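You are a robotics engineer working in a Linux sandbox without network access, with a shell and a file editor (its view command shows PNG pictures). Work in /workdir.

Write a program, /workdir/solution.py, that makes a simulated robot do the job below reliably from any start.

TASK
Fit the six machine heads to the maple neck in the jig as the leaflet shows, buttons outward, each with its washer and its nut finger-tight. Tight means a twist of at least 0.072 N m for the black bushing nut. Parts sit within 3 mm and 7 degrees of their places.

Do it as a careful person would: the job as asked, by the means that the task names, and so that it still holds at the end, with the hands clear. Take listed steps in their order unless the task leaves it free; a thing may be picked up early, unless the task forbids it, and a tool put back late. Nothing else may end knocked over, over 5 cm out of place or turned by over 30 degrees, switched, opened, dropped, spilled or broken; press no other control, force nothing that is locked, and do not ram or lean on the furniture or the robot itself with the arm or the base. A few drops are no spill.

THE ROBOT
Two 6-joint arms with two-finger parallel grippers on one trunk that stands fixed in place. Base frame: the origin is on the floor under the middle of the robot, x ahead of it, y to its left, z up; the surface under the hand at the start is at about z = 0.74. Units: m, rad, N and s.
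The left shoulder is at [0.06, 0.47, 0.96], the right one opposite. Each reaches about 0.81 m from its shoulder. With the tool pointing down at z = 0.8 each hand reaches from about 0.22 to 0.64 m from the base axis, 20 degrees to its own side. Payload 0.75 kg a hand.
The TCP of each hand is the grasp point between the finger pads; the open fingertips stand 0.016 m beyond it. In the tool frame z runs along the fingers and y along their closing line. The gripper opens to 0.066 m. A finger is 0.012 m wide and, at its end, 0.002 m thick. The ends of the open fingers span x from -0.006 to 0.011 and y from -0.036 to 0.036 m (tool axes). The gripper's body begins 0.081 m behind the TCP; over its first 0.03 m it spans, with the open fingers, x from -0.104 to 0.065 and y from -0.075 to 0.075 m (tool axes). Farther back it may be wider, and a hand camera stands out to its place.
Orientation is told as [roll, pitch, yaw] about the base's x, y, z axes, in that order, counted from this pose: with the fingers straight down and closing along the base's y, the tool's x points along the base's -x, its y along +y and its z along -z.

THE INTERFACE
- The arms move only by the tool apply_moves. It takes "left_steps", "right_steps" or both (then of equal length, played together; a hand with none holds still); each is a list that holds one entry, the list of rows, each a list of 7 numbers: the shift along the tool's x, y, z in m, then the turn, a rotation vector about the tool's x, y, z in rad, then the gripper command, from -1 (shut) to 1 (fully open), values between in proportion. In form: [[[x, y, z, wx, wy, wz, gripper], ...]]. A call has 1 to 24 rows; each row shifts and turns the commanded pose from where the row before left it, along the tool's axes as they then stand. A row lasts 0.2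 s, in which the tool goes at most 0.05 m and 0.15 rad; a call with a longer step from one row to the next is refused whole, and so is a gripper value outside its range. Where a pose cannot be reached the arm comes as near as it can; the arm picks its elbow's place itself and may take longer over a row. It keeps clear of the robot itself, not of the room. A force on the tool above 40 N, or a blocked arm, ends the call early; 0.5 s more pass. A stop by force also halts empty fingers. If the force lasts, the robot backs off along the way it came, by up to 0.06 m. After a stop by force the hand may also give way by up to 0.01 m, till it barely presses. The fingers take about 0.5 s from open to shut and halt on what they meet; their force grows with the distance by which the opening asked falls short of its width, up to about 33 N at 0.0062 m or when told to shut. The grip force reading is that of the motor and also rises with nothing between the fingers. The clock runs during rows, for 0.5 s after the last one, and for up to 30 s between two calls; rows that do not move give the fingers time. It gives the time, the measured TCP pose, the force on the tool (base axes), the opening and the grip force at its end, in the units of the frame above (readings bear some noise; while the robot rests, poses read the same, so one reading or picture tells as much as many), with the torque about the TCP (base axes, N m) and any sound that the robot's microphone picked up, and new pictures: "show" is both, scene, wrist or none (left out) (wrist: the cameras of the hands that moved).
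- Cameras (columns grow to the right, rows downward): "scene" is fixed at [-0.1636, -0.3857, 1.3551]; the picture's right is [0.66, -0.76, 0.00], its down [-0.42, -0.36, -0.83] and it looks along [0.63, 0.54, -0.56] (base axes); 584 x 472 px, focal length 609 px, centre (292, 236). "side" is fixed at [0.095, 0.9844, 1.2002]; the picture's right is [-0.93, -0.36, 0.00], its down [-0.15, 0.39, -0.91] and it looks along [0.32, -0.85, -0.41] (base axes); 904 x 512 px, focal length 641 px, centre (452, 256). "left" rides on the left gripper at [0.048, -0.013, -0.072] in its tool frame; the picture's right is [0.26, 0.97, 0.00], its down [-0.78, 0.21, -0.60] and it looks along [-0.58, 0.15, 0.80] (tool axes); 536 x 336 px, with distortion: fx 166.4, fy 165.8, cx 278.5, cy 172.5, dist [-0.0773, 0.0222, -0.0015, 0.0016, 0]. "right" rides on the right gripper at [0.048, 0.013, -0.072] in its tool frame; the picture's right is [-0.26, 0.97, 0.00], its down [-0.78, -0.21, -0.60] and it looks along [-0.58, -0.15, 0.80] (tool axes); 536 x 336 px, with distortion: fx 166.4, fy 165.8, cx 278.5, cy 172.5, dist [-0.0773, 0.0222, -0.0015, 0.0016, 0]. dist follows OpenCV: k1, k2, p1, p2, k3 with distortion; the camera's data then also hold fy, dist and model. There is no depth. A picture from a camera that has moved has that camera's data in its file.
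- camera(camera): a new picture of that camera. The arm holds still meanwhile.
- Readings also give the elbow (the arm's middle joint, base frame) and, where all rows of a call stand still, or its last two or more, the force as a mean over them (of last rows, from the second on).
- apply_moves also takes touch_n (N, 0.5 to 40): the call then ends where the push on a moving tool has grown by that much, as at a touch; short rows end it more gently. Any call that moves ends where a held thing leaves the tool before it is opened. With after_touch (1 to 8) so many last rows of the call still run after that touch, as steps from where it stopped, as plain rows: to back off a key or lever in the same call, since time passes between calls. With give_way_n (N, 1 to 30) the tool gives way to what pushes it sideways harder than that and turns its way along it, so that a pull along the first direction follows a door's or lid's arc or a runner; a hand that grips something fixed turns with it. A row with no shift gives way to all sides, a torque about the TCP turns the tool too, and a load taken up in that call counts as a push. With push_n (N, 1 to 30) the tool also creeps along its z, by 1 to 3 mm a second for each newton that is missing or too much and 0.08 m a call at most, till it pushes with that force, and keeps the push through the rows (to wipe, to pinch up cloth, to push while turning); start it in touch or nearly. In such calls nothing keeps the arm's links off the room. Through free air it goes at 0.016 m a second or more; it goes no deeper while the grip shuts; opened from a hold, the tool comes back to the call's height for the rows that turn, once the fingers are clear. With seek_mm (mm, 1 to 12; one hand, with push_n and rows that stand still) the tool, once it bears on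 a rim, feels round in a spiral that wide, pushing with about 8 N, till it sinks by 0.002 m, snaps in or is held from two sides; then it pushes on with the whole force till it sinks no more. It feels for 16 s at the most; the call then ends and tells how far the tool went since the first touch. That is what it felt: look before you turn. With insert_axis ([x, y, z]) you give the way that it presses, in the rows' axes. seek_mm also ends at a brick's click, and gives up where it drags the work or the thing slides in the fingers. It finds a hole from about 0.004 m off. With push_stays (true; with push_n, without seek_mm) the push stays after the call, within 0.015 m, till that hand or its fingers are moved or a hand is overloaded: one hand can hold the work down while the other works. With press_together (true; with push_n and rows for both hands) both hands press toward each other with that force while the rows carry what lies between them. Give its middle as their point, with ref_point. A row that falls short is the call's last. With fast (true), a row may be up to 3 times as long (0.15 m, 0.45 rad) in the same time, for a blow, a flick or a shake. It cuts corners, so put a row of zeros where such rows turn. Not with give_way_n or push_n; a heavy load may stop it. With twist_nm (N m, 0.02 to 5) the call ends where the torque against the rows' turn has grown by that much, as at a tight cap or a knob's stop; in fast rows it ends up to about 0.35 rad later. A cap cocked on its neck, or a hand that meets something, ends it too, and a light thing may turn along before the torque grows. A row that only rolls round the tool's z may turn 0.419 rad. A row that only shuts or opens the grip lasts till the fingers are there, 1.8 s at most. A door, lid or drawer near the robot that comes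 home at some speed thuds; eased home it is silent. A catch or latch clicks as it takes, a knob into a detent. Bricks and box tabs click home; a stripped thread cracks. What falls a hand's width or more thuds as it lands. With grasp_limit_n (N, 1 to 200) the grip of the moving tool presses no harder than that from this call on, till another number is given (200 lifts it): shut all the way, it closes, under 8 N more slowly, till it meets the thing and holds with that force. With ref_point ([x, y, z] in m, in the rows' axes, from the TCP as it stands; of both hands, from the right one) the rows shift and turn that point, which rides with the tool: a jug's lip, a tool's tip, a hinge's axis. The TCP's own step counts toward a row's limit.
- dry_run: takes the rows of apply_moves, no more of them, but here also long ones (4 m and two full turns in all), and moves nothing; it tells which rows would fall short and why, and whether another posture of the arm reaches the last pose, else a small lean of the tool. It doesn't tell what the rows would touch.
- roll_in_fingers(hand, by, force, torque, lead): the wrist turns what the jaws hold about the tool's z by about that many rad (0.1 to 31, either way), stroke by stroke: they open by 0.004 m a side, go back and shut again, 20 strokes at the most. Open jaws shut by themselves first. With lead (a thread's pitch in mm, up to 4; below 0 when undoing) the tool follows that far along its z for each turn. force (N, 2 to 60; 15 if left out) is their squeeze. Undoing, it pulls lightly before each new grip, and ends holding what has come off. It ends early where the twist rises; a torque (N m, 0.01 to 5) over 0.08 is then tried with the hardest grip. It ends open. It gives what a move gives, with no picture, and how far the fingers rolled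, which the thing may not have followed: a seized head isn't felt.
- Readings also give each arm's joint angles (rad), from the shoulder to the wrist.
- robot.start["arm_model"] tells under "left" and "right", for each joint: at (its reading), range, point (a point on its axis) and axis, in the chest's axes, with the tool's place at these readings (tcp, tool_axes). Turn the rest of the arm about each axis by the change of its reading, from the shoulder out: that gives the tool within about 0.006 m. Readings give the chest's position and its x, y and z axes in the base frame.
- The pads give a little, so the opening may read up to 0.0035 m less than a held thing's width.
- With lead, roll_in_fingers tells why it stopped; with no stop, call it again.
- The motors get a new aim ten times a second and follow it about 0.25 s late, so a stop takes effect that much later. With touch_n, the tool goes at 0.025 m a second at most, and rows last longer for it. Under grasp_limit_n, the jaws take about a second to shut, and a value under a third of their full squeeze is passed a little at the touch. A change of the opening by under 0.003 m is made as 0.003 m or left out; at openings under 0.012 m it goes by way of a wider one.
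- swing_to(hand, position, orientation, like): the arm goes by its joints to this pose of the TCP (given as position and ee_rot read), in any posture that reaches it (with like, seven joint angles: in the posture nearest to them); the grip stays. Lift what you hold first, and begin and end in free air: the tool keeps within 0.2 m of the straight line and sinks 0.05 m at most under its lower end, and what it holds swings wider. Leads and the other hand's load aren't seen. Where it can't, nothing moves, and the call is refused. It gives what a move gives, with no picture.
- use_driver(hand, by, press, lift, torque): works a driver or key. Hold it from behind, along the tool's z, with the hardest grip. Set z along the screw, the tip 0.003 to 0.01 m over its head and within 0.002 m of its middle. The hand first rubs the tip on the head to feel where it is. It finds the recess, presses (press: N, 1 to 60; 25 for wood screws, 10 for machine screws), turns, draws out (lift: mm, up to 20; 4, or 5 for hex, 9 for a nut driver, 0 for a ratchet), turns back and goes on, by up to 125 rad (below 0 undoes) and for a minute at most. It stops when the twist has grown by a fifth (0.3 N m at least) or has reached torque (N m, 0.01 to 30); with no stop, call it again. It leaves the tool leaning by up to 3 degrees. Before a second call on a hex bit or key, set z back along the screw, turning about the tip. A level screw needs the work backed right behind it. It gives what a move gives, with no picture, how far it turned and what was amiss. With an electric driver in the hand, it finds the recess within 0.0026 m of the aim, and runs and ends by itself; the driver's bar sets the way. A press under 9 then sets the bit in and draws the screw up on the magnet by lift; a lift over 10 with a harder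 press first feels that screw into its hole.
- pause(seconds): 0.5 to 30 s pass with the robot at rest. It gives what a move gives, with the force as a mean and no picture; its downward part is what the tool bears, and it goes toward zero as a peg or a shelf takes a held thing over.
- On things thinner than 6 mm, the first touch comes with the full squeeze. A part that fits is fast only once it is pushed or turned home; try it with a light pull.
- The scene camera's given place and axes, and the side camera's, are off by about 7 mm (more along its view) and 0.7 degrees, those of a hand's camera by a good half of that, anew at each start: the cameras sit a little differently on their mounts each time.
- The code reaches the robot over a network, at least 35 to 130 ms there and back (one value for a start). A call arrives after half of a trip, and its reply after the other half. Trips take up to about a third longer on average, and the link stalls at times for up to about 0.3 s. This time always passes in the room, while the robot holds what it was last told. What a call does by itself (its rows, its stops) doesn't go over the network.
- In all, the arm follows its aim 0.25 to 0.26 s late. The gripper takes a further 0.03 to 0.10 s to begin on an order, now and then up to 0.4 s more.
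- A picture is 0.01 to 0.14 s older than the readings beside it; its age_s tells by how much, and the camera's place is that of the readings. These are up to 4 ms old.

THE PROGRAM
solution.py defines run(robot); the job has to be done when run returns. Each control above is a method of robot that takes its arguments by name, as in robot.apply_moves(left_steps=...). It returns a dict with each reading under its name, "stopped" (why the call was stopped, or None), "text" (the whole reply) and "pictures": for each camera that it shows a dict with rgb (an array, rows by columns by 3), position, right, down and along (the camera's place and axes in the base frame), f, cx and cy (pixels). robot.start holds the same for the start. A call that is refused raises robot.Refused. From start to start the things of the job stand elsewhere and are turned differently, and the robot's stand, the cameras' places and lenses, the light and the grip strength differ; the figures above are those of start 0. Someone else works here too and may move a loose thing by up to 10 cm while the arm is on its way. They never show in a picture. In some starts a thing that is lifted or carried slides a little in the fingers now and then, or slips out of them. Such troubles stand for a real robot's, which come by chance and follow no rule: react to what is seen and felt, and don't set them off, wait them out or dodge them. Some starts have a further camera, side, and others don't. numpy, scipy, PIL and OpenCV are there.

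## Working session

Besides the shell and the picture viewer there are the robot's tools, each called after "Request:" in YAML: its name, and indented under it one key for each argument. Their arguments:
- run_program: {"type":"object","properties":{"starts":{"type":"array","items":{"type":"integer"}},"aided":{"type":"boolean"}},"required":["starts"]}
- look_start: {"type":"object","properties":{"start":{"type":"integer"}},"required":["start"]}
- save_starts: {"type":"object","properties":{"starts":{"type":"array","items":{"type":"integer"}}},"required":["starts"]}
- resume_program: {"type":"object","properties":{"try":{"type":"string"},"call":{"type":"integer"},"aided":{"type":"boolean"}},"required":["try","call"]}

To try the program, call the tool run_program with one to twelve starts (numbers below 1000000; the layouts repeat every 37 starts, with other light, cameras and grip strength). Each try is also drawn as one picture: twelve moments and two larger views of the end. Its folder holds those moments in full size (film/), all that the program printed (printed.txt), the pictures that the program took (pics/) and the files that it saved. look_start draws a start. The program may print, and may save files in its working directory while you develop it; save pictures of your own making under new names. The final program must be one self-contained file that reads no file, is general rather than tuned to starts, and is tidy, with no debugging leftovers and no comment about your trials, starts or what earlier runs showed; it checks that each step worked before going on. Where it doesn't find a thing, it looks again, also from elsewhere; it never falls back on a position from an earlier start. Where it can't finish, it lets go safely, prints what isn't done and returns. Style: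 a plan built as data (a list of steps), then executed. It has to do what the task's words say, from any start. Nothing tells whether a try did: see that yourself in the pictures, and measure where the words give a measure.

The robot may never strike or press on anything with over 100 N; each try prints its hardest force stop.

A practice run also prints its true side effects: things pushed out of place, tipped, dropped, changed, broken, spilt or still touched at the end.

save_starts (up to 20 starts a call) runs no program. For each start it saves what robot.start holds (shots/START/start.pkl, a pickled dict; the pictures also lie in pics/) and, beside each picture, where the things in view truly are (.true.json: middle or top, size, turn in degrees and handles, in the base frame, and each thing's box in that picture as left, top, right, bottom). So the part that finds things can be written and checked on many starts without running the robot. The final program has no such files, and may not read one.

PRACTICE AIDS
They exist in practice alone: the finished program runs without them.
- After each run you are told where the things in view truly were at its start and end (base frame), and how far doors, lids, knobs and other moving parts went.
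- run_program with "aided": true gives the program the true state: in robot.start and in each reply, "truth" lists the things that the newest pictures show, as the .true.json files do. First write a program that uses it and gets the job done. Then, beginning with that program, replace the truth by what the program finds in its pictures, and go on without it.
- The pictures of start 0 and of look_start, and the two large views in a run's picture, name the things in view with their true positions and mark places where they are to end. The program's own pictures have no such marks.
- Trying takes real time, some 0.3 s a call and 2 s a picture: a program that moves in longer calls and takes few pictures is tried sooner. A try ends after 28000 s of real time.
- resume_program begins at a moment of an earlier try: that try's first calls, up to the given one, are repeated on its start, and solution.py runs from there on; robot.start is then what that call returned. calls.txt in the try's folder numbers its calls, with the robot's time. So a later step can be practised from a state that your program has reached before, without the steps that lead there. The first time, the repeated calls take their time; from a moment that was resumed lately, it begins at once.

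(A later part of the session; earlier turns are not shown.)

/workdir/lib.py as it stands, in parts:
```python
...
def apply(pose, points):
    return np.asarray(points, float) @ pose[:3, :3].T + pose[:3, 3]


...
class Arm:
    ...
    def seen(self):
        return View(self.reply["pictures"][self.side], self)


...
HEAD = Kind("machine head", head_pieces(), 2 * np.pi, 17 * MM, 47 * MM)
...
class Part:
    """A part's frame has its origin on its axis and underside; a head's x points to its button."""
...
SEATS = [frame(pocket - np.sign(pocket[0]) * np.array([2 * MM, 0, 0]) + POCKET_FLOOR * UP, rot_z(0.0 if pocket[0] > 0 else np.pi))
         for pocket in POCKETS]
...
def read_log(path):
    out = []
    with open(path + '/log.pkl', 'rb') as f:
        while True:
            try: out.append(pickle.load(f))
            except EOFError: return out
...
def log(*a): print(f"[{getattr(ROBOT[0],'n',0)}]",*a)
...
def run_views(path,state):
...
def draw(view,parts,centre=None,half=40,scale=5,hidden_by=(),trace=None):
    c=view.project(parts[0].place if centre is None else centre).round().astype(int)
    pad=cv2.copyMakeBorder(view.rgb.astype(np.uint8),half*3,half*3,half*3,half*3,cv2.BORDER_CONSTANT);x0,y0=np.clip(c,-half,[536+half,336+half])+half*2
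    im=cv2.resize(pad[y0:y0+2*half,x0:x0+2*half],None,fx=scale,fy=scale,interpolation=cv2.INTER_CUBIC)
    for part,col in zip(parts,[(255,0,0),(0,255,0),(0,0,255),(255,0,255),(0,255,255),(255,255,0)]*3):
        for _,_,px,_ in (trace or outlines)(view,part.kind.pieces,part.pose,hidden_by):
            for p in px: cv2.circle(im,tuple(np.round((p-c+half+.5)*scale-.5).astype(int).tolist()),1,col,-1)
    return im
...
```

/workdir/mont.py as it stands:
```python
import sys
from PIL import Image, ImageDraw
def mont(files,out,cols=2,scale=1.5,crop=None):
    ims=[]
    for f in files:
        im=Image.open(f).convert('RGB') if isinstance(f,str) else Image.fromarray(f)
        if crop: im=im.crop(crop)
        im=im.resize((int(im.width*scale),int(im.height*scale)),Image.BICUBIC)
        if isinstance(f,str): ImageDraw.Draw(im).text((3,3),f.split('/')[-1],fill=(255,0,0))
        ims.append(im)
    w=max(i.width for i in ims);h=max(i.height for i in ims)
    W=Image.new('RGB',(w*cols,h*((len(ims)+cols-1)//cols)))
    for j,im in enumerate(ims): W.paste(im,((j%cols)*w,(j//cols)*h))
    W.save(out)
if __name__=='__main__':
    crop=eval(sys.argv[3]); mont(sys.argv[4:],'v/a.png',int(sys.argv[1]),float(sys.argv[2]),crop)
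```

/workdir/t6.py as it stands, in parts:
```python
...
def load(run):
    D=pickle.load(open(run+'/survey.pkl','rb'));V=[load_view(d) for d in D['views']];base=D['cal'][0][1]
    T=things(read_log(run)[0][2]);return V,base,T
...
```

View /workdir/v/a.png

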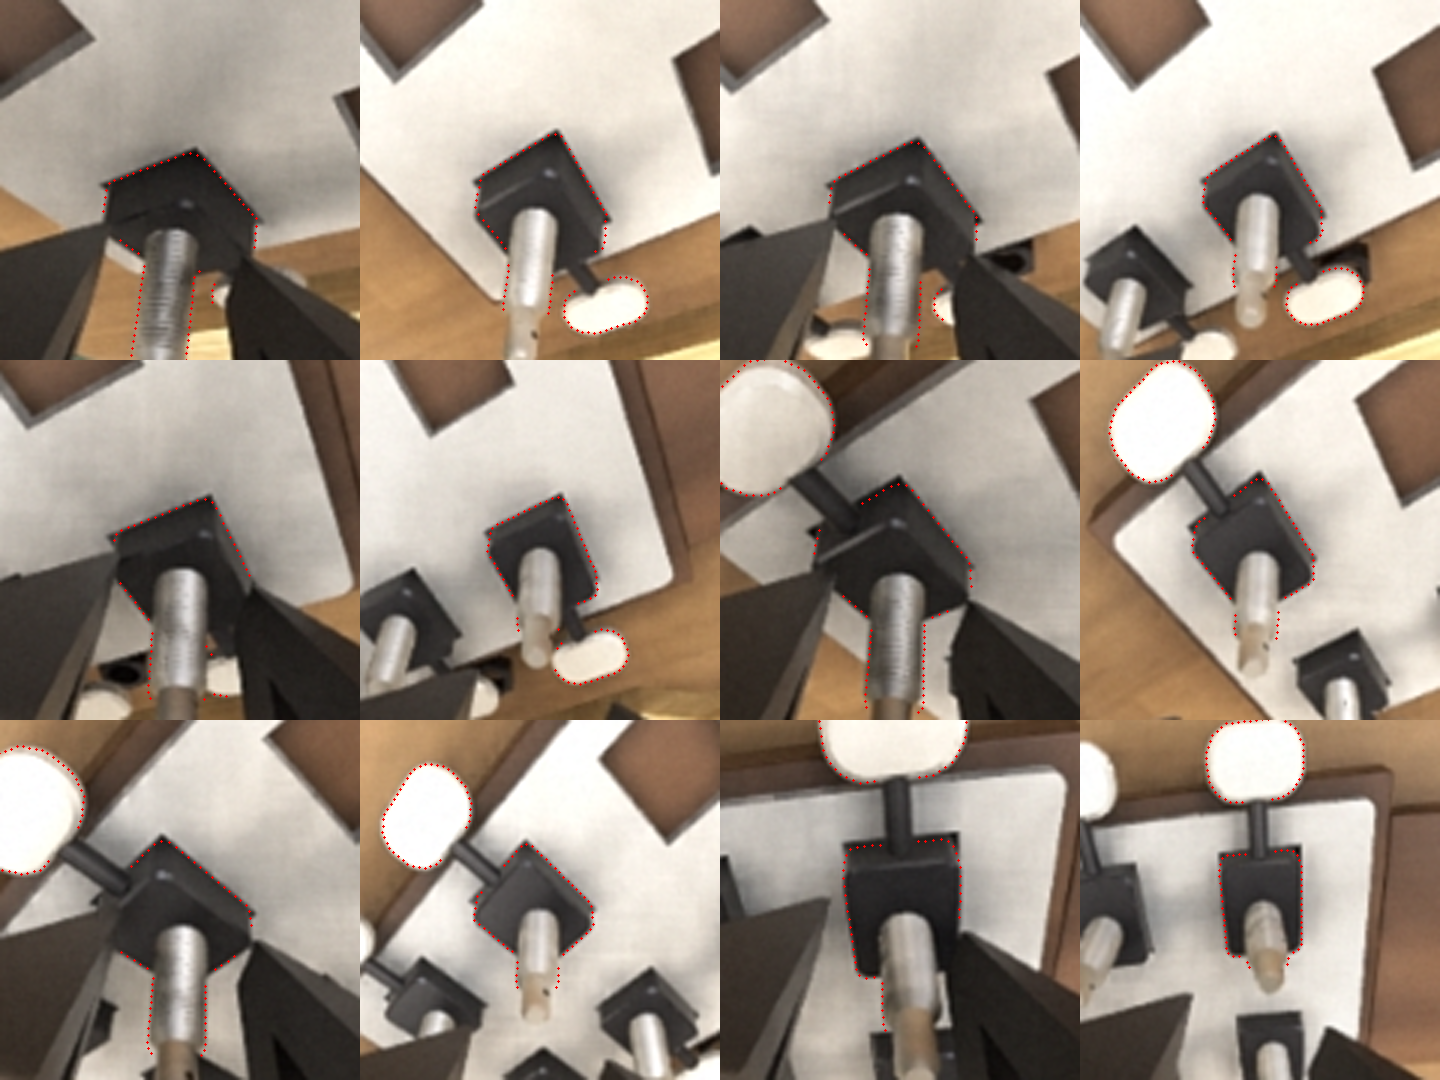

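```bash
cd /workdir && cat > pv.py <<'E'
import sys,pickle,numpy as np,cv2
from mont import mont
def read_log(path):
    out=[]
    with open(path+'/log.pkl','rb') as f:
        while True:
            try: out.append(pickle.load(f))
            except EOFError: return out
# usage: pv.py cols scale run:n,n,n run:n
cols,scale=int(sys.argv[1]),float(sys.argv[2]);ims=[]
for a in sys.argv[3:]:
    r,ns=a.split(':');L=read_log('runs/'+r.replace('s','_start'))
    for n in ns.split(','):
        n=int(n)
        while not L[n][2].get('pictures'):n-=1
        for k,p in L[n][2]['pictures'].items():
            im=np.ascontiguousarray(p['rgb']).astype(np.uint8).copy();cv2.putText(im,f'{r}:{n} {k}',(3,14),0,.45,(255,0,0),1);ims.append(im)
mont(ims,'v/a.png',cols,scale)
E
python3 pv.py 2 1.3 026s1:240 026s25:359,386 026s20:501
```

```text
(no output)
```

View /workdir/v/a.png

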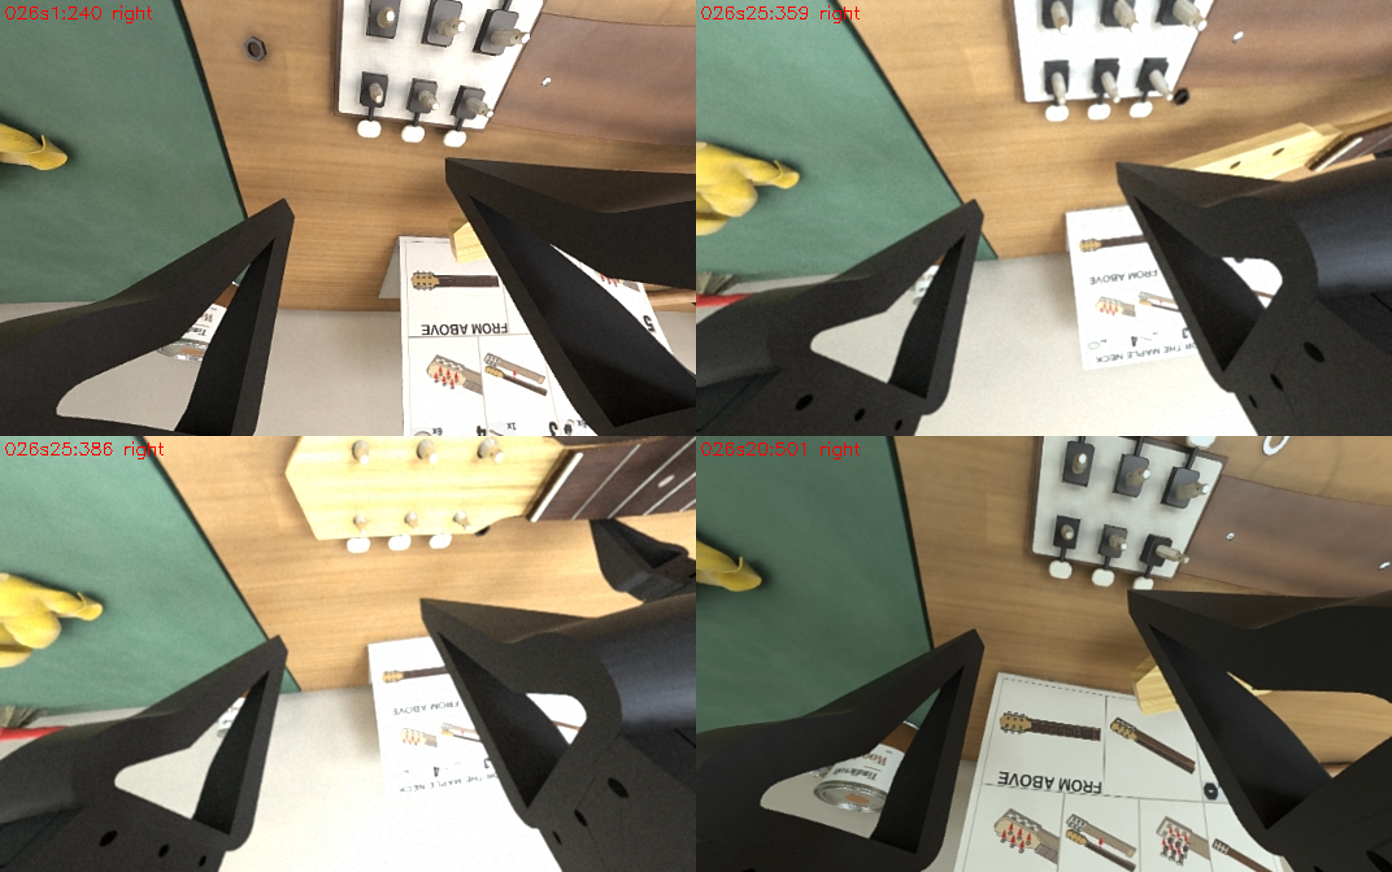

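```bash
cd /workdir && for s in 6 7 9; do echo "#### $s"; grep -v '^ *\.$' runs/026_start$s/printed.txt | sed 's/np.float64//g' | cut -c1-200 | head -60; done
```

```text
#### 6
[0] == find the jig 0
[2] == calibrate the arms on the jig 6
[27] == find the parts 101
[39] neck 0.87 [140.4, -55.6, -0.1, -4.6, -4.8, 3.7] 0.95
[39] survey [0, 1, 0] [('head', [-73.1, 303.5, 0.0], (1.0), ''), ('head', [-131.0, 464.7, 0.5], (1.0), ''), ('head', [-110.3, 521.4, 0.1], (0.99), ''), ('head', [-107.4, 576.6, 0.0], (0.98), ''), ('he
[52] survey [0, 1, 1] [('head', [-131.1, 464.7, 0.8], (0.98), ''), ('head', [-73.9, 303.5, 1.1], (0.98), ''), ('head', [-107.4, 576.6, 0.4], (0.97), ''), ('head', [-100.2, 382.8, 0.5], (0.97), ''), ('
[67] survey [1, 1, 1] [('head', [-100.4, 382.6, 1.3], (1.0), ''), ('head', [-73.4, 303.4, 0.7], (0.99), ''), ('head', [-131.0, 464.6, 0.5], (0.98), ''), ('head', [-107.2, 576.4, -0.1], (0.97), ''), ('
[67] == seat machine head 1 275
[67] carry machine head 0.1 right 0 68 -44 [-108.2, -26.9, -0.2] [22.0, -42.0, 12.0]
[68]   hover [0.1, 0.5, -0.0] 0.93 1.0 ([-95.7, -10.3, 23.2], -47.0, 0)
[74]   gripped 7.8 [-0.5, -0.3, 14.2]
[76]   in hand [-5.9, -0.0, -0.0] [-0. -0.  0.] 0.83 7.8 [26.6, -41.2, 30.9] ([39.3, -37.4, 54.2], -90.0, 0)
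[79]   above [0.1, 0.3, 7.2, 0.2, -0.1, 0.2]
[80]   down [1.1, 0.2, 3.8, 0.1, -0.5, 0.2]
[81]   wiggled [2.2, 0.8, 3.6, 0.4, -0.6, -0.3]
[82]   wiggled [1.7, 0.5, 3.7, 0.4, -0.7, -0.2]
[83]   wiggled [1.6, 0.7, 3.5, 0.4, -0.5, -0.2]
[85]   in hand [0.0, -0.0, 0.0] [-0. -0. -3.] 0.7 7.8 [20.5, -42.1, 32.2] ([32.3, -37.4, 55.2], -85.0, 4)
[87]   above [0.2, 0.2, 6.9, 0.0, -0.2, 0.1]
[88]   down [1.2, 0.9, 3.2, 0.1, -0.3, 0.1]
[89]   wiggled [1.3, 1.4, 3.0, 0.4, -0.4, -0.2]
[90]   wiggled [1.9, 1.4, 3.1, 0.4, -0.5, -0.1]
[91]   wiggled [1.0, 1.5, 3.0, 0.5, -0.7, -0.1]
[95]   seated? 0.28 0.37 ([32.3, -37.4, 36.2], -100.0, 10)
seat machine head 1: the machine head does not sit in its pocket
[95] carry machine head 0.0 right 0 38 -1 [21.0, -42.5, 14.1] [22.0, -42.0, 12.0]
[97]   hover [-4.4, 2.1, -0.0] 0.58 0.47 ([32.3, -37.4, 36.2], -100.0, 10)
[100] looked round [21.0, -42.5, 14.1] [1, 1, 1] [('head', [12.7, -41.0, 13.9], (0.69)), ('sher', [-89.0, 119.3, -0.4], (1.0)), ('nut', [-70.1, 55.9, 0.9], (0.83))]
seat machine head 1: the machine head is not where it was
[100] carry machine head 1.1 right 0 7 9 [12.7, -41.0, 13.9] [22.0, -42.0, 12.0]
[101]   hover [-0.2, 0.1, -0.0] 0.69 0.56 ([32.3, -37.4, 36.2], -100.0, 10)
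[107]   gripped 7.8 [-0.2, 0.8, 14.5]
[109]   in hand [2.4, 0.1, 7.0] [ 1. -1.  0.] 0.5 7.8 [18.8, -44.0, 23.1] ([41.3, -34.4, 52.2], -82.0, 7)
[114]   above [0.2, -0.3, 8.1, 0.0, -0.0, -0.0]
[115]   down [2.1, 1.8, 4.6, 0.5, -0.4, -0.0]
[116]   wiggled [2.5, 1.8, 3.8, 0.4, -0.6, 0.1]
[117]   wiggled [2.6, 1.4, 3.2, 0.3, -0.5, -0.1]
[118]   wiggled [2.3, 0.6, 3.1, 0.4, -0.5, -0.2]
[120]   in hand [-3.7, -0.1, -0.0] [-1.  0. -3.] 0.6 7.8 [25.9, -40.6, 31.3] ([42.3, -34.4, 55.2], -86.0, 0)
[123]   above [-0.1, 0.2, 8.3, 0.2, -0.2, 0.0]
[124]   down [1.3, 1.2, 3.1, 0.3, -0.4, 0.1]
[125]   wiggled [1.4, 0.9, 3.1, 0.4, -0.3, -0.2]
[126]   wiggled [2.3, 1.2, 3.2, 0.2, -0.5, -0.2]
[127]   wiggled [2.7, 0.1, 3.3, 0.1, -0.4, -0.4]
[131]   seated? 0.43 0.47 ([39.3, -35.4, 40.2], -86.0, 13)
seat machine head 1: the machine head does not sit in its pocket
[131] carry machine head 1.1 right 0 7 0 [21.5, -43.5, 13.9] [22.0, -42.0, 12.0]
[133]   hover [8.0, 1.6, 0.0] 0.76 0.7 ([39.3, -35.4, 40.2], -86.0, 13)
[139]   gripped 7.8 [2.7, -0.4, 13.2]
[141]   in hand [-1.8, -0.1, -0.1] [-0. -1. -6.] 0.81 7.8 [24.7, -41.3, 34.1] ([37.3, -34.4, 59.2], -81.0, 7)
[147]   above [0.1, 0.2, 7.4, 0.0, 0.4, -0.1]
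[148]   down [3.4, -0.0, 3.4, 0.3, -0.6, -0.1]
[149]   wiggled [2.1, -0.6, 2.8, 0.2, -0.3, -0.1]
[150]   wiggled [2.4, -0.4, 2.7, 0.2, -0.4, -0.2]
[151]   wiggled [2.5, 0.1, 2.6, 0.1, -0.4, -0.3]
[153]   in hand [-1.6, 0.0, 1.9] [ 1. -2.  3.] 0.69 7.8 [22.1, -42.4, 27.7] ([35.3, -36.4, 50.2], -88.0, 10)
[155]   above [0.2, -0.3, 6.5, 0.1, 0.2, -0.1]
[156]   down [1.3, -0.0, 1.2, 0.3, -0.1, 0.0]
[160]   seated? 0.31 0.43 ([36.3, -35.4, 36.2], -86.0, 10)
seat machine head 1: the machine head does not sit in its pocket
#### 7
[0] == find the jig 0
[6] == calibrate the arms on the jig 24
[26] == find the parts 100
[39] neck 0.87 [126.5, 61.4, 0.0, -4.8, -1.1, 14.5] 0.98
[39] survey [0, 0, 0] [('head', [-58.0, 653.1, -0.9], (1.0), ''), ('head', [-154.7, 473.4, -1.4], (0.99), ''), ('head', [-128.9, 313.5, 0.3], (0.96), ''), ('head', [-203.8, 295.5, 0.1], (0.95), ''), (
[39] == seat machine head 1 150
[39] carry machine head 5.4 left 6 330 3 [-203.8, 295.5, 0.1] [-125.0, 105.0, 0.0]
[42]   hover [0.2, -0.3, -0.0] 0.85 0.98 ([-190.0, 302.9, 23.3], -79.0, 0)
[48]   gripped 7.7 [0.3, 0.2, 15.8]
[51]   in hand [0.4, 0.1, 0.0] [ 1.  0. -0.] 0.88 7.7 [-125.4, 106.8, 17.4] ([-112.1, 114.8, 41.3], -75.0, 0)
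[54]   touch [1.7, -0.7, -0.5] [-0.5 -3.1 -0. ]
[56] carry machine head 2.3 right 36 52 -15 [-123.2, 104.2, -0.0] [22.0, -42.0, 12.0]
[61]   hover [-0.1, 0.2, -0.0] 0.85 0.9 ([-110.1, 111.8, 23.3], -75.0, 0)
[67]   gripped 7.5 [12.4, 0.1, 14.9]
[69]   in hand [-1.0, -0.1, -0.1] [-0. -0.  1.] 0.87 7.5 [24.9, -44.9, 31.3] ([38.9, -42.2, 54.3], -92.0, 0)
[73]   above [-0.4, -0.3, 7.1, -0.1, 0.1, -0.0]
[74]   down [0.6, 0.4, 0.1, 0.1, -0.3, -0.1]
[78]   seated? 0.71 0.67 ([36.9, -38.2, 35.3], -92.0, 0)
[78] == seat machine head 2 235
[78] carry machine head 8.1 left 6 345 -5 [-111.4, 377.7, 0.1] [-125.0, 105.0, 0.0]
[82]   hover [0.2, -0.2, -0.0] 0.86 1.0 ([-107.0, 395.8, 23.3], -26.0, 0)
[88]   gripped 7.7 [2.1, -0.1, 16.4]
[91]   in hand [0.2, 0.1, -0.2] [-0.  1.  0.] 0.77 7.7 [-127.5, 105.5, 18.1] ([-121.0, 122.8, 42.3], -30.0, 0)
[94]   touch [1.1, -0.7, -0.4] [ 0.1 -4.  -0.6]
[96] carry machine head 4.9 right 42 82 -60 [-123.9, 104.2, -0.0] [22.0, 0.0, 12.0]
[101]   hover [-0.9, 0.8, -0.0] 0.75 0.73 ([-118.0, 121.8, 23.3], -31.0, 0)
[107]   gripped 7.5 [11.7, -0.5, 13.2]
[110]   in hand [-0.2, -0.0, 0.0] [-1. -0.  1.] 0.71 7.5 [21.8, -2.7, 29.3] ([36.9, 0.8, 52.3], -92.0, 0)
[121]   above [-0.8, 0.1, 4.7, -0.0, 0.0, -0.1]
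[122]   down [1.3, 0.9, 3.7, 0.1, -0.5, 0.3]
[123]   wiggled [0.9, 0.3, 0.5, 0.3, -0.3, -0.3]
[127]   seated? 0.62 0.5 ([36.9, 4.8, 35.3], -88.0, 0)
[127] == seat machine head 3 323
seat machine head 3: no machine head is found within reach
[142] survey [0, 1, 0] [('head', [-57.8, 653.1, -1.5], (1.0), ''), ('head', [-128.9, 313.3, 0.4], (0.98), ''), ('head', [-154.7, 473.4, -1.4], (0.96), ''), ('head', [-113.2, 486.4, 0.0], (0.93), ''), 
seat machine head 3: no machine head is found within reach
[156] survey [0, 1, 0] [('head', [-57.8, 653.1, -1.4], (1.0), ''), ('head', [-154.7, 473.4, -1.3], (0.97), ''), ('head', [-128.8, 313.4, 0.2], (0.97), ''), ('head', [-113.1, 486.5, 0.2], (0.93), ''), 
seat machine head 3: no machine head is found within reach
[169] survey [0, 1, 0] [('head', [-58.3, 652.9, -1.4], (1.0), ''), ('head', [-154.8, 473.5, -1.2], (0.97), ''), ('head', [-128.9, 313.3, 0.2], (0.97), ''), ('head', [-113.4, 486.4, 0.1], (0.95), ''), 
seat machine head 3: no machine head is found within reach
[182] survey [0, 1, 0] [('head', [-58.0, 653.1, -1.2], (1.0), ''), ('head', [-128.8, 313.1, -0.1], (0.98), ''), ('head', [-154.8, 473.3, -1.2], (0.97), ''), ('head', [-113.0, 486.5, -0.3], (0.94), '')
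seat machine head 3: no machine head is found within reach
[195] survey [0, 1, 0] [('head', [-154.6, 473.3, -1.2], (0.99), ''), ('head', [-128.7, 313.1, 0.1], (0.98), ''), ('head', [-58.0, 653.2, -1.0], (0.98), ''), ('head', [-112.8, 486.5, -0.3], (0.94), '')
seat machine head 3: no machine head is found within reach
Not done: seat machine head 3, seat machine head 4, seat machine head 5, seat machine head 6, lay the neck over the posts, align the neck, fit washer 1, fit washer 2, fit washer 3, fit washer 4, fit w
[198] cpu 51
#### 9
[0] == find the jig 0
[6] == calibrate the arms on the jig 22
[28] == find the parts 103
[41] neck 0.88 [122.6, -25.2, 0.0, -4.6, 2.1, 3.3] 0.96
[41] survey [1, 0, 1] [('head', [-74.0, 565.4, -0.3], (0.97), ''), ('head', [-92.1, 392.0, -1.2], (0.96), ''), ('head', [-195.7, 530.5, -0.5], (0.95), ''), ('head', [-153.2, 218.3, -0.3], (0.9), ''), 
[58] survey [0, 0, 0] [('head', [-169.3, 295.3, -0.9], (0.95), ''), ('head', [-74.3, 565.5, 0.3], (0.95), ''), ('head', [-133.4, 490.4, 0.5], (0.9), ''), ('head', [-153.2, 218.4, -0.4], (0.88), ''), (
[58] == seat machine head 1 232
[58] carry machine head 2.6 left 36 270 54 [-92.9, 391.7, 0.2] [22.0, -42.0, 12.0]
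[61]   hover [0.1, -1.4, -0.0] 0.73 0.88 ([-83.3, 382.5, 24.0], -144.0, 0)
[67]   gripped 7.7 [10.4, -1.7, 14.0]
[70]   in hand [0.5, 0.1, -0.1] [ 1.  1. -3.] 0.85 7.7 [21.9, -42.0, 33.1] ([35.2, -36.6, 57.0], -86.0, 1)
[78]   above [-0.1, -0.4, 7.6, -0.4, 0.1, -0.5]
[79]   down [0.5, -0.3, 1.2, -0.1, -0.2, 0.1]
[83]   seated? 0.68 0.5 ([36.2, -37.6, 36.0], -92.0, 0)
[83] == seat machine head 2 283
[83] carry machine head 1.7 left 24 30 -66 [-153.2, 218.4, -0.4] [22.0, 0.0, 12.0]
[86]   hover [-0.7, 0.4, -0.0] 0.81 0.89 ([-147.5, 237.6, 24.0], -24.0, 0)
[92]   gripped 7.7 [6.7, -0.5, 14.8]
[95]   in hand [-0.8, 0.1, -0.1] [ 1.  0. -3.] 0.53 7.7 [23.6, 2.2, 29.7] ([38.3, 7.4, 53.0], -86.0, 0)
[106]   above [0.2, -0.9, 11.3, -0.7, -0.4, -0.3]
[107]   down [2.3, -0.3, 4.5, -0.1, -0.6, 0.2]
[108]   wiggled [2.9, -2.8, 4.4, -0.3, -0.8, 0.0]
[109]   wiggled [4.6, -0.1, 4.2, -0.1, -0.8, 0.2]
[110]   wiggled [3.3, -2.2, 4.7, -0.2, -0.8, -0.0]
[112]   in hand [-0.9, 0.1, -0.1] [ 2.  1. -4.] 0.71 7.7 [24.0, -1.2, 33.5] ([38.2, 4.4, 57.0], -86.0, 1)
[120]   above [-0.1, 0.3, 7.1, 0.2, 0.3, 0.1]
[121]   down [3.3, -0.3, 4.2, -0.4, -0.4, 0.1]
[122]   wiggled [4.8, -0.3, 4.5, -0.4, -1.0, -0.1]
[123]   wiggled [5.1, 0.1, 4.3, -0.4, -0.7, 0.0]
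[124]   wiggled [4.5, 0.1, 3.9, -0.3, -1.0, -0.1]
[128]   seated? 0.5 0.56 ([35.2, 4.4, 41.0], -89.0, 12)
seat machine head 2: the machine head does not sit in its pocket
[128] carry machine head 1.7 left 24 322 0 [21.9, 0.9, 16.1] [22.0, 0.0, 12.0]
[130]   hover [3.3, -0.4, -0.0] 0.62 0.4 ([35.2, 4.4, 41.0], -89.0, 12)
[140] looked round [21.9, 0.9, 16.1] [1, 0, 0] [('sher', [-82.1, 95.0, -0.8], (1.0))]
seat machine head 2: the machine head is not where it was
[140] carry machine head 1.8 left 24 98 -133 [-133.4, 490.4, 0.5] [22.0, 0.0, 12.0]
[142]   hover [-0.6, 0.3, -0.0] 0.73 0.88 ([-143.1, 505.6, 24.0], 43.0, 0)
[148]   gripped 7.7 [6.8, 0.2, 15.9]
[151]   in hand [1.1, 0.0, -0.0] [ 1. -0. -0.] 0.49 7.7 [30.5, -8.4, 57.0] ([35.2, 3.4, 41.0], -89.0, 13)
[162]   above [12.2, 10.8, 12.5, -0.3, -0.8, 1.1]
[163]   down [13.7, 8.0, 12.5, -1.0, -1.6, 1.0]
[164]   wiggled [13.6, 5.2, 14.2, -0.8, -2.1, 0.5]
[165]   wiggled [13.6, 4.7, 14.2, -0.8, -1.9, 0.6]
[166]   wiggled [14.1, 3.3, 14.7, -1.0, -2.2, 0.3]
[168]   in hand [0.6, 0.0, 0.0] [ 1. -0. -1.] 0.19 7.7 [27.2, 6.9, 33.6] ([25.2, 2.4, 45.0], -90.0, 25)
[179]   above [9.5, 7.6, 13.5, -0.1, -0.8, 1.0]
[180]   down [10.6, 8.2, 13.9, -0.2, -0.9, 1.2]
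[181]   wiggled [14.3, 9.1, 12.2, -0.7, -1.3, 0.7]
[182]   wiggled [15.1, 8.9, 12.1, -0.9, -1.4, 0.8]
[183]   wiggled [15.2, 8.8, 12.3, -0.7, -1.4, 1.0]
[187]   seated? 0.44 0.48 ([35.2, 3.4, 36.0], -90.0, 0)
seat machine head 2: the machine head does not sit in its pocket
[187] carry machine head 3.3 left 30 292 0 [21.7, 1.1, 15.9] [22.0, 0.0, 12.0]
[189]   hover [0.1, -0.7, 0.0] 0.51 0.38 ([35.2, 3.4, 36.0], -90.0, 0)
[198] looked round [21.7, 1.1, 15.9] [2, 0, 0] [('sher', [-81.8, 94.1, -0.3], (1.0))]
seat machine head 2: the machine head is not where it was
[198] carry machine head 1.8 left 24 158 168 [-74.3, 565.5, 0.3] [22.0, 0.0, 12.0]
[201]   hover [-1.4, -0.4, -0.0] 0.73 0.81 ([-88.1, 565.5, 24.0], 103.0, 0)
[207]   gripped 7.7 [5.9, -0.3, 15.9]
```

```bash
cd /workdir && cat > ov.py <<'E'
# overlay helper: from ov import *; V,L=load('026s6','state67')
from lib import *
from mont import mont
def load(r,state=None):
    import glob
    p='runs/'+r.replace('s','_start')
    st=p+'/'+state+'.pkl' if state else sorted(glob.glob(p+'/state*.pkl'),key=lambda f:int(f.split('state')[-1][:-4]))[-1]
    return run_views(p,st)
def at(V,n):
    while n not in V:n-=1
    return V[n]
def lab(im,t):
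    im=np.ascontiguousarray(im);cv2.putText(im,str(t),(3,14),0,.5,(255,0,0),1);return im
E
cat > t21.py <<'E'
from ov import *
V,L=load('026s6')
ims=[]
for n in (68,73,76,85,93,95,109,141):
    v=at(V,n);ims.append(lab(draw(v,[Part(HEAD,SEATS[0])],centre=apply(v.tips,[0,0,0.01]),half=60,scale=3),n))
mont(ims,'v/a.png',4,1)
E
python3 t21.py
```

```text
(no output)
```

View /workdir/v/a.png

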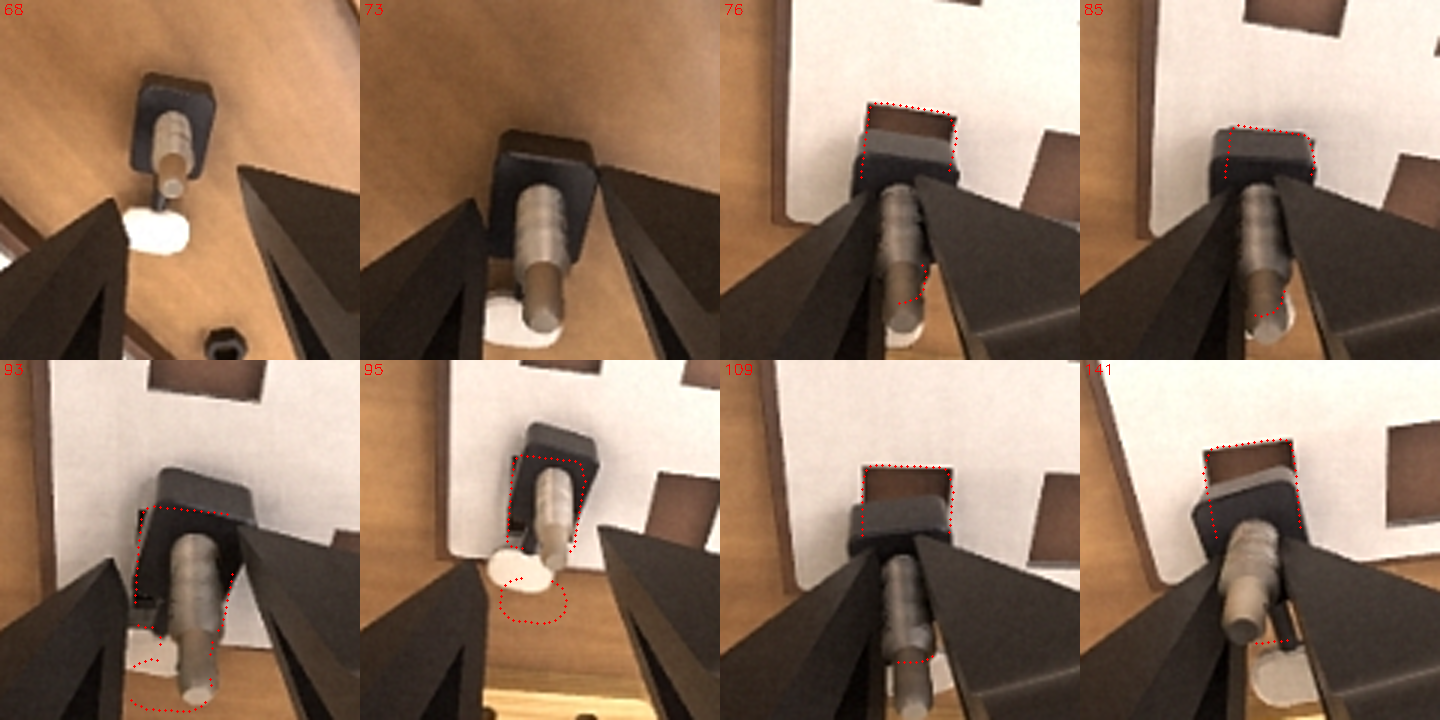

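```bash
cd /workdir && for s in 1 2 10 12 17 20 25 32 36; do echo "#### $s"; grep -v '^ *\.$' runs/026_start$s/printed.txt | sed 's/np.float64//g' | grep -E '^[a-zA-Z]|survey|LOST|seated\?' | grep -v 'headstock is not\|Not done' | sed -E 's/(survey \[[0-9, -]*\]).*/\1/' | cut -c1-100; done
```

```text
#### 1
[46] survey [0, 0, 1]
[59] survey [0, 0, 1]
[71] survey [0, 0, 0]
[92]   seated? 0.85 0.65 ([39.5, -33.7, 34.5], -90.0, 0)
[117]   seated? 0.9 0.59 ([40.1, 7.3, 34.5], -89.0, 0)
[145]   seated? 0.79 0.69 ([39.6, 49.3, 34.5], -89.0, 0)
[166]   seated? 0.79 0.66 ([-35.4, -35.6, 34.5], 91.0, 0)
[187]   seated? 0.84 0.69 ([-35.9, 6.4, 34.5], 90.0, 0)
[212]   seated? 0.89 0.83 ([-36.4, 48.4, 34.5], 91.0, 0)
#### 2
[39] survey [0, 0, 0]
[67]   seated? 0.69 0.63 ([42.2, -36.6, 34.8], -90.0, 0)
[86]   seated? 0.8 0.71 ([42.1, 5.4, 34.8], -89.0, 0)
[123]   seated? 0.38 0.43 ([36.9, 46.4, 35.8], -95.0, 10)
seat machine head 3: the machine head does not sit in its pocket
[155]   seated? 0.88 0.69 ([40.9, 47.4, 34.8], -90.0, 0)
[179]   seated? 0.82 0.69 ([-33.8, -36.9, 34.8], 90.0, 0)
[202]   seated? 0.82 0.79 ([-32.9, 5.2, 34.8], 90.0, 0)
[225]   seated? 0.82 0.76 ([-34.1, 46.1, 34.8], 91.0, 0)
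#### 10
[43] survey [0, 0, 0]
[63]   seated? 0.85 0.68 ([34.6, -41.8, 36.2], -90.0, 0)
[105]   seated? 0.28 0.65 ([36.9, -2.8, 36.2], -94.0, 19)
seat machine head 2: the machine head does not sit in its pocket
[140]   seated? 0.5 0.53 ([37.9, -4.8, 40.2], -94.0, 0)
[165]   seated? 0.88 0.81 ([36.3, 42.2, 36.2], -90.0, 0)
[192]   seated? 0.82 0.81 ([-40.4, -41.2, 36.2], 90.0, 0)
[220]   seated? 0.86 0.9 ([-40.0, 0.8, 36.2], 91.0, 0)
seat machine head 5: the machine head does not sit in its pocket
[250]   seated? 0.9 0.84 ([-40.0, 0.8, 36.2], 91.0, 0)
[274]   seated? 0.82 0.76 ([-38.7, 42.8, 36.2], 91.0, 0)
#### 12
[39] survey [1, 0, 1]
[52] survey [0, 0, 1]
[66] survey [0, 0, 1]
[85]   seated? 0.61 0.71 ([38.0, -35.8, 34.7], -91.0, 0)
seat machine head 1: the machine head does not sit in its pocket
[111]   seated? 0.89 0.86 ([38.0, -35.8, 34.7], -91.0, 0)
[149]   seated? 0.79 0.8 ([38.1, 6.2, 34.7], -89.0, 0)
[174]   seated? 0.77 0.58 ([38.1, 48.2, 34.7], -89.0, 0)
[236]   seated? 0.79 0.78 ([-38.0, -36.7, 34.7], 90.0, 0)
[259]   seated? 0.58 0.52 ([-37.9, 6.3, 34.7], 90.0, 0)
[285]   seated? 0.67 0.65 ([-36.9, 48.3, 34.7], 90.0, 0)
#### 17
[39] survey [0, 0, 0]
[74]   seated? 0.88 0.65 ([37.3, -37.9, 34.7], -90.0, 0)
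[106]   seated? 0.56 0.43 ([37.3, 4.1, 34.7], -92.0, 0)
[132]   seated? 0.62 0.54 ([37.3, 46.1, 34.7], -90.0, 0)
[177]   seated? 0.74 0.68 ([-38.7, -37.9, 34.7], 88.0, 0)
[203]   seated? 0.73 0.56 ([-38.7, 4.1, 34.7], 90.0, 0)
[229]   seated? 0.7 0.63 ([-38.7, 45.1, 34.7], 93.0, 0)
lay the neck over the posts: the neck did not follow
fit washer 1: the right arm was stopped on its way: stopped in row 13 (right hand): the held thing l
[350] LOST washer [27.1, -42.1, 75.0]
[517] survey [0, 0, 0]
fit washer 6: no washer is found within reach
[529] survey [0, 0, 1]
fit washer 6: no washer is found within reach
[541] survey [0, 0, 1]
fit washer 6: no washer is found within reach
[553] survey [0, 0, 1]
fit washer 6: no washer is found within reach
[565] survey [0, 0, 0]
fit washer 6: no washer is found within reach
[577] survey [0, 0, 1]
fit washer 6: no washer is found within reach
#### 20
[43] survey [0, 1, 0]
[54] survey [0, 1, 0]
[66] survey [0, 0, 1]
[95]   seated? 0.82 0.79 ([37.8, -37.5, 34.6], -91.0, 0)
[123]   seated? 0.83 0.82 ([37.6, 4.5, 34.6], -90.0, 0)
[149]   seated? 0.61 0.6 ([40.5, 43.5, 38.6], -92.0, 0)
[175]   seated? 0.81 0.77 ([-37.2, -38.8, 34.6], 91.0, 0)
[214]   seated? 0.47 0.52 ([-37.4, 4.2, 34.6], 90.0, 0)
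seat machine head 5: the machine head does not sit in its pocket
[236]   seated? 0.75 0.8 ([-37.4, 4.2, 34.6], 90.0, 0)
seat machine head 5: the machine head does not sit in its pocket
[252]   seated? 0.83 0.9 ([-38.4, 4.2, 34.6], 89.0, 0)
seat machine head 5: the machine head does not sit in its pocket
[271]   seated? 0.85 0.9 ([-38.4, 4.2, 34.6], 90.0, 0)
seat machine head 5: the machine head does not sit in its pocket
[289]   seated? 0.77 0.83 ([-37.4, 4.2, 34.6], 90.0, 0)
seat machine head 5: the machine head does not sit in its pocket
[315]   seated? 0.78 0.8 ([-38.4, 5.2, 34.6], 89.0, 0)
[336]   seated? 0.74 0.77 ([-38.5, 46.2, 34.6], 90.0, 0)
lay the neck over the posts: the posts do not enter the holes
#### 25
[39] survey [0, 0, 1]
[52] survey [0, 0, 0]
seat machine head 1: the left hand does not reach [ 0. -0.  0.]
[130]   seated? 0.84 0.54 ([34.9, -44.2, 34.5], -90.0, 0)
[162]   seated? 0.61 0.52 ([36.5, -2.2, 34.5], -90.0, 0)
[191]   seated? 0.78 0.58 ([37.2, 39.8, 34.5], -89.0, 0)
[224]   seated? 0.69 0.58 ([-39.1, -43.0, 34.5], 90.0, 0)
[267]   seated? 0.24 0.3 ([-40.4, 0.0, 35.5], 99.0, 19)
seat machine head 5: the machine head does not sit in its pocket
[304]   seated? 0.69 0.6 ([-39.4, -1.0, 34.5], 90.0, 0)
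[332]   seated? 0.71 0.64 ([-38.8, 41.0, 34.5], 89.0, 0)
align the neck: the neck does not lie on the machine heads
align the neck: the neck does not lie on the machine heads
align the neck: the neck does not lie on the machine heads
align the neck: the neck does not lie on the machine heads
align the neck: the neck does not lie on the machine heads
align the neck: the neck does not lie on the machine heads
#### 32
[38] survey [0, 0, 0]
[57]   seated? 0.44 0.52 ([35.8, -43.8, 38.4], -89.0, 0)
seat machine head 1: the machine head does not sit in its pocket
seat machine head 1: the machine head is not where it was
[95]   seated? 0.46 0.48 ([37.8, -46.8, 39.4], -106.0, 0)
[118]   seated? 0.75 0.7 ([33.2, 0.3, 34.4], -91.0, 0)
[154]   seated? 0.29 0.32 ([35.5, 39.2, 38.4], -89.0, 0)
seat machine head 3: the machine head does not sit in its pocket
[189]   seated? 0.56 0.57 ([35.4, 35.2, 38.4], -89.0, 0)
[210]   seated? 0.71 0.7 ([-43.2, -42.1, 34.4], 94.0, 0)
[239]   seated? 0.87 0.77 ([-42.8, 0.9, 34.4], 91.0, 0)
[251] survey [1, 0, 0]
[267] survey [1, 0, 0]
[279] survey [1, 0, 0]
seat machine head 6: no machine head is found within reach
[291] survey [1, 0, 0]
[307] survey [1, 0, 0]
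[319] survey [1, 0, 0]
seat machine head 6: no machine head is found within reach
[331] survey [1, 0, 0]
[347] survey [1, 0, 0]
[359] survey [1, 0, 0]
seat machine head 6: no machine head is found within reach
[371] survey [1, 0, 0]
[387] survey [1, 0, 0]
[399] survey [1, 0, 0]
seat machine head 6: no machine head is found within reach
[411] survey [1, 0, 0]
[427] survey [1, 0, 0]
[439] survey [1, 0, 0]
seat machine head 6: no machine head is found within reach
[451] survey [1, 0, 0]
[467] survey [1, 0, 0]
[479] survey [1, 0, 0]
seat machine head 6: no machine head is found within reach
#### 36
[39] survey [0, 0, 1]
[51] survey [0, 0, 1]
[65] survey [0, 0, 0]
[85]   seated? 0.65 0.49 ([39.3, -32.8, 35.3], -88.0, 0)
[113]   seated? 0.73 0.47 ([38.9, 10.2, 35.3], -90.0, 0)
[141]   seated? 0.81 0.5 ([37.5, 51.2, 35.3], -89.0, 0)
[169]   seated? 0.72 0.57 ([-36.7, -33.5, 35.3], 91.0, 0)
[206]   seated? 0.72 0.58 ([-37.1, 8.5, 35.3], 92.0, 0)
[226]   seated? 0.73 0.7 ([-37.5, 50.5, 35.3], 90.0, 0)
align the neck: the neck does not lie on the machine heads
align the neck: the neck does not lie on the machine heads
align the neck: the neck does not lie on the machine heads
align the neck: the neck does not lie on the machine heads
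align the neck: the neck does not lie on the machine heads
align the neck: the neck does not lie on the machine heads
```

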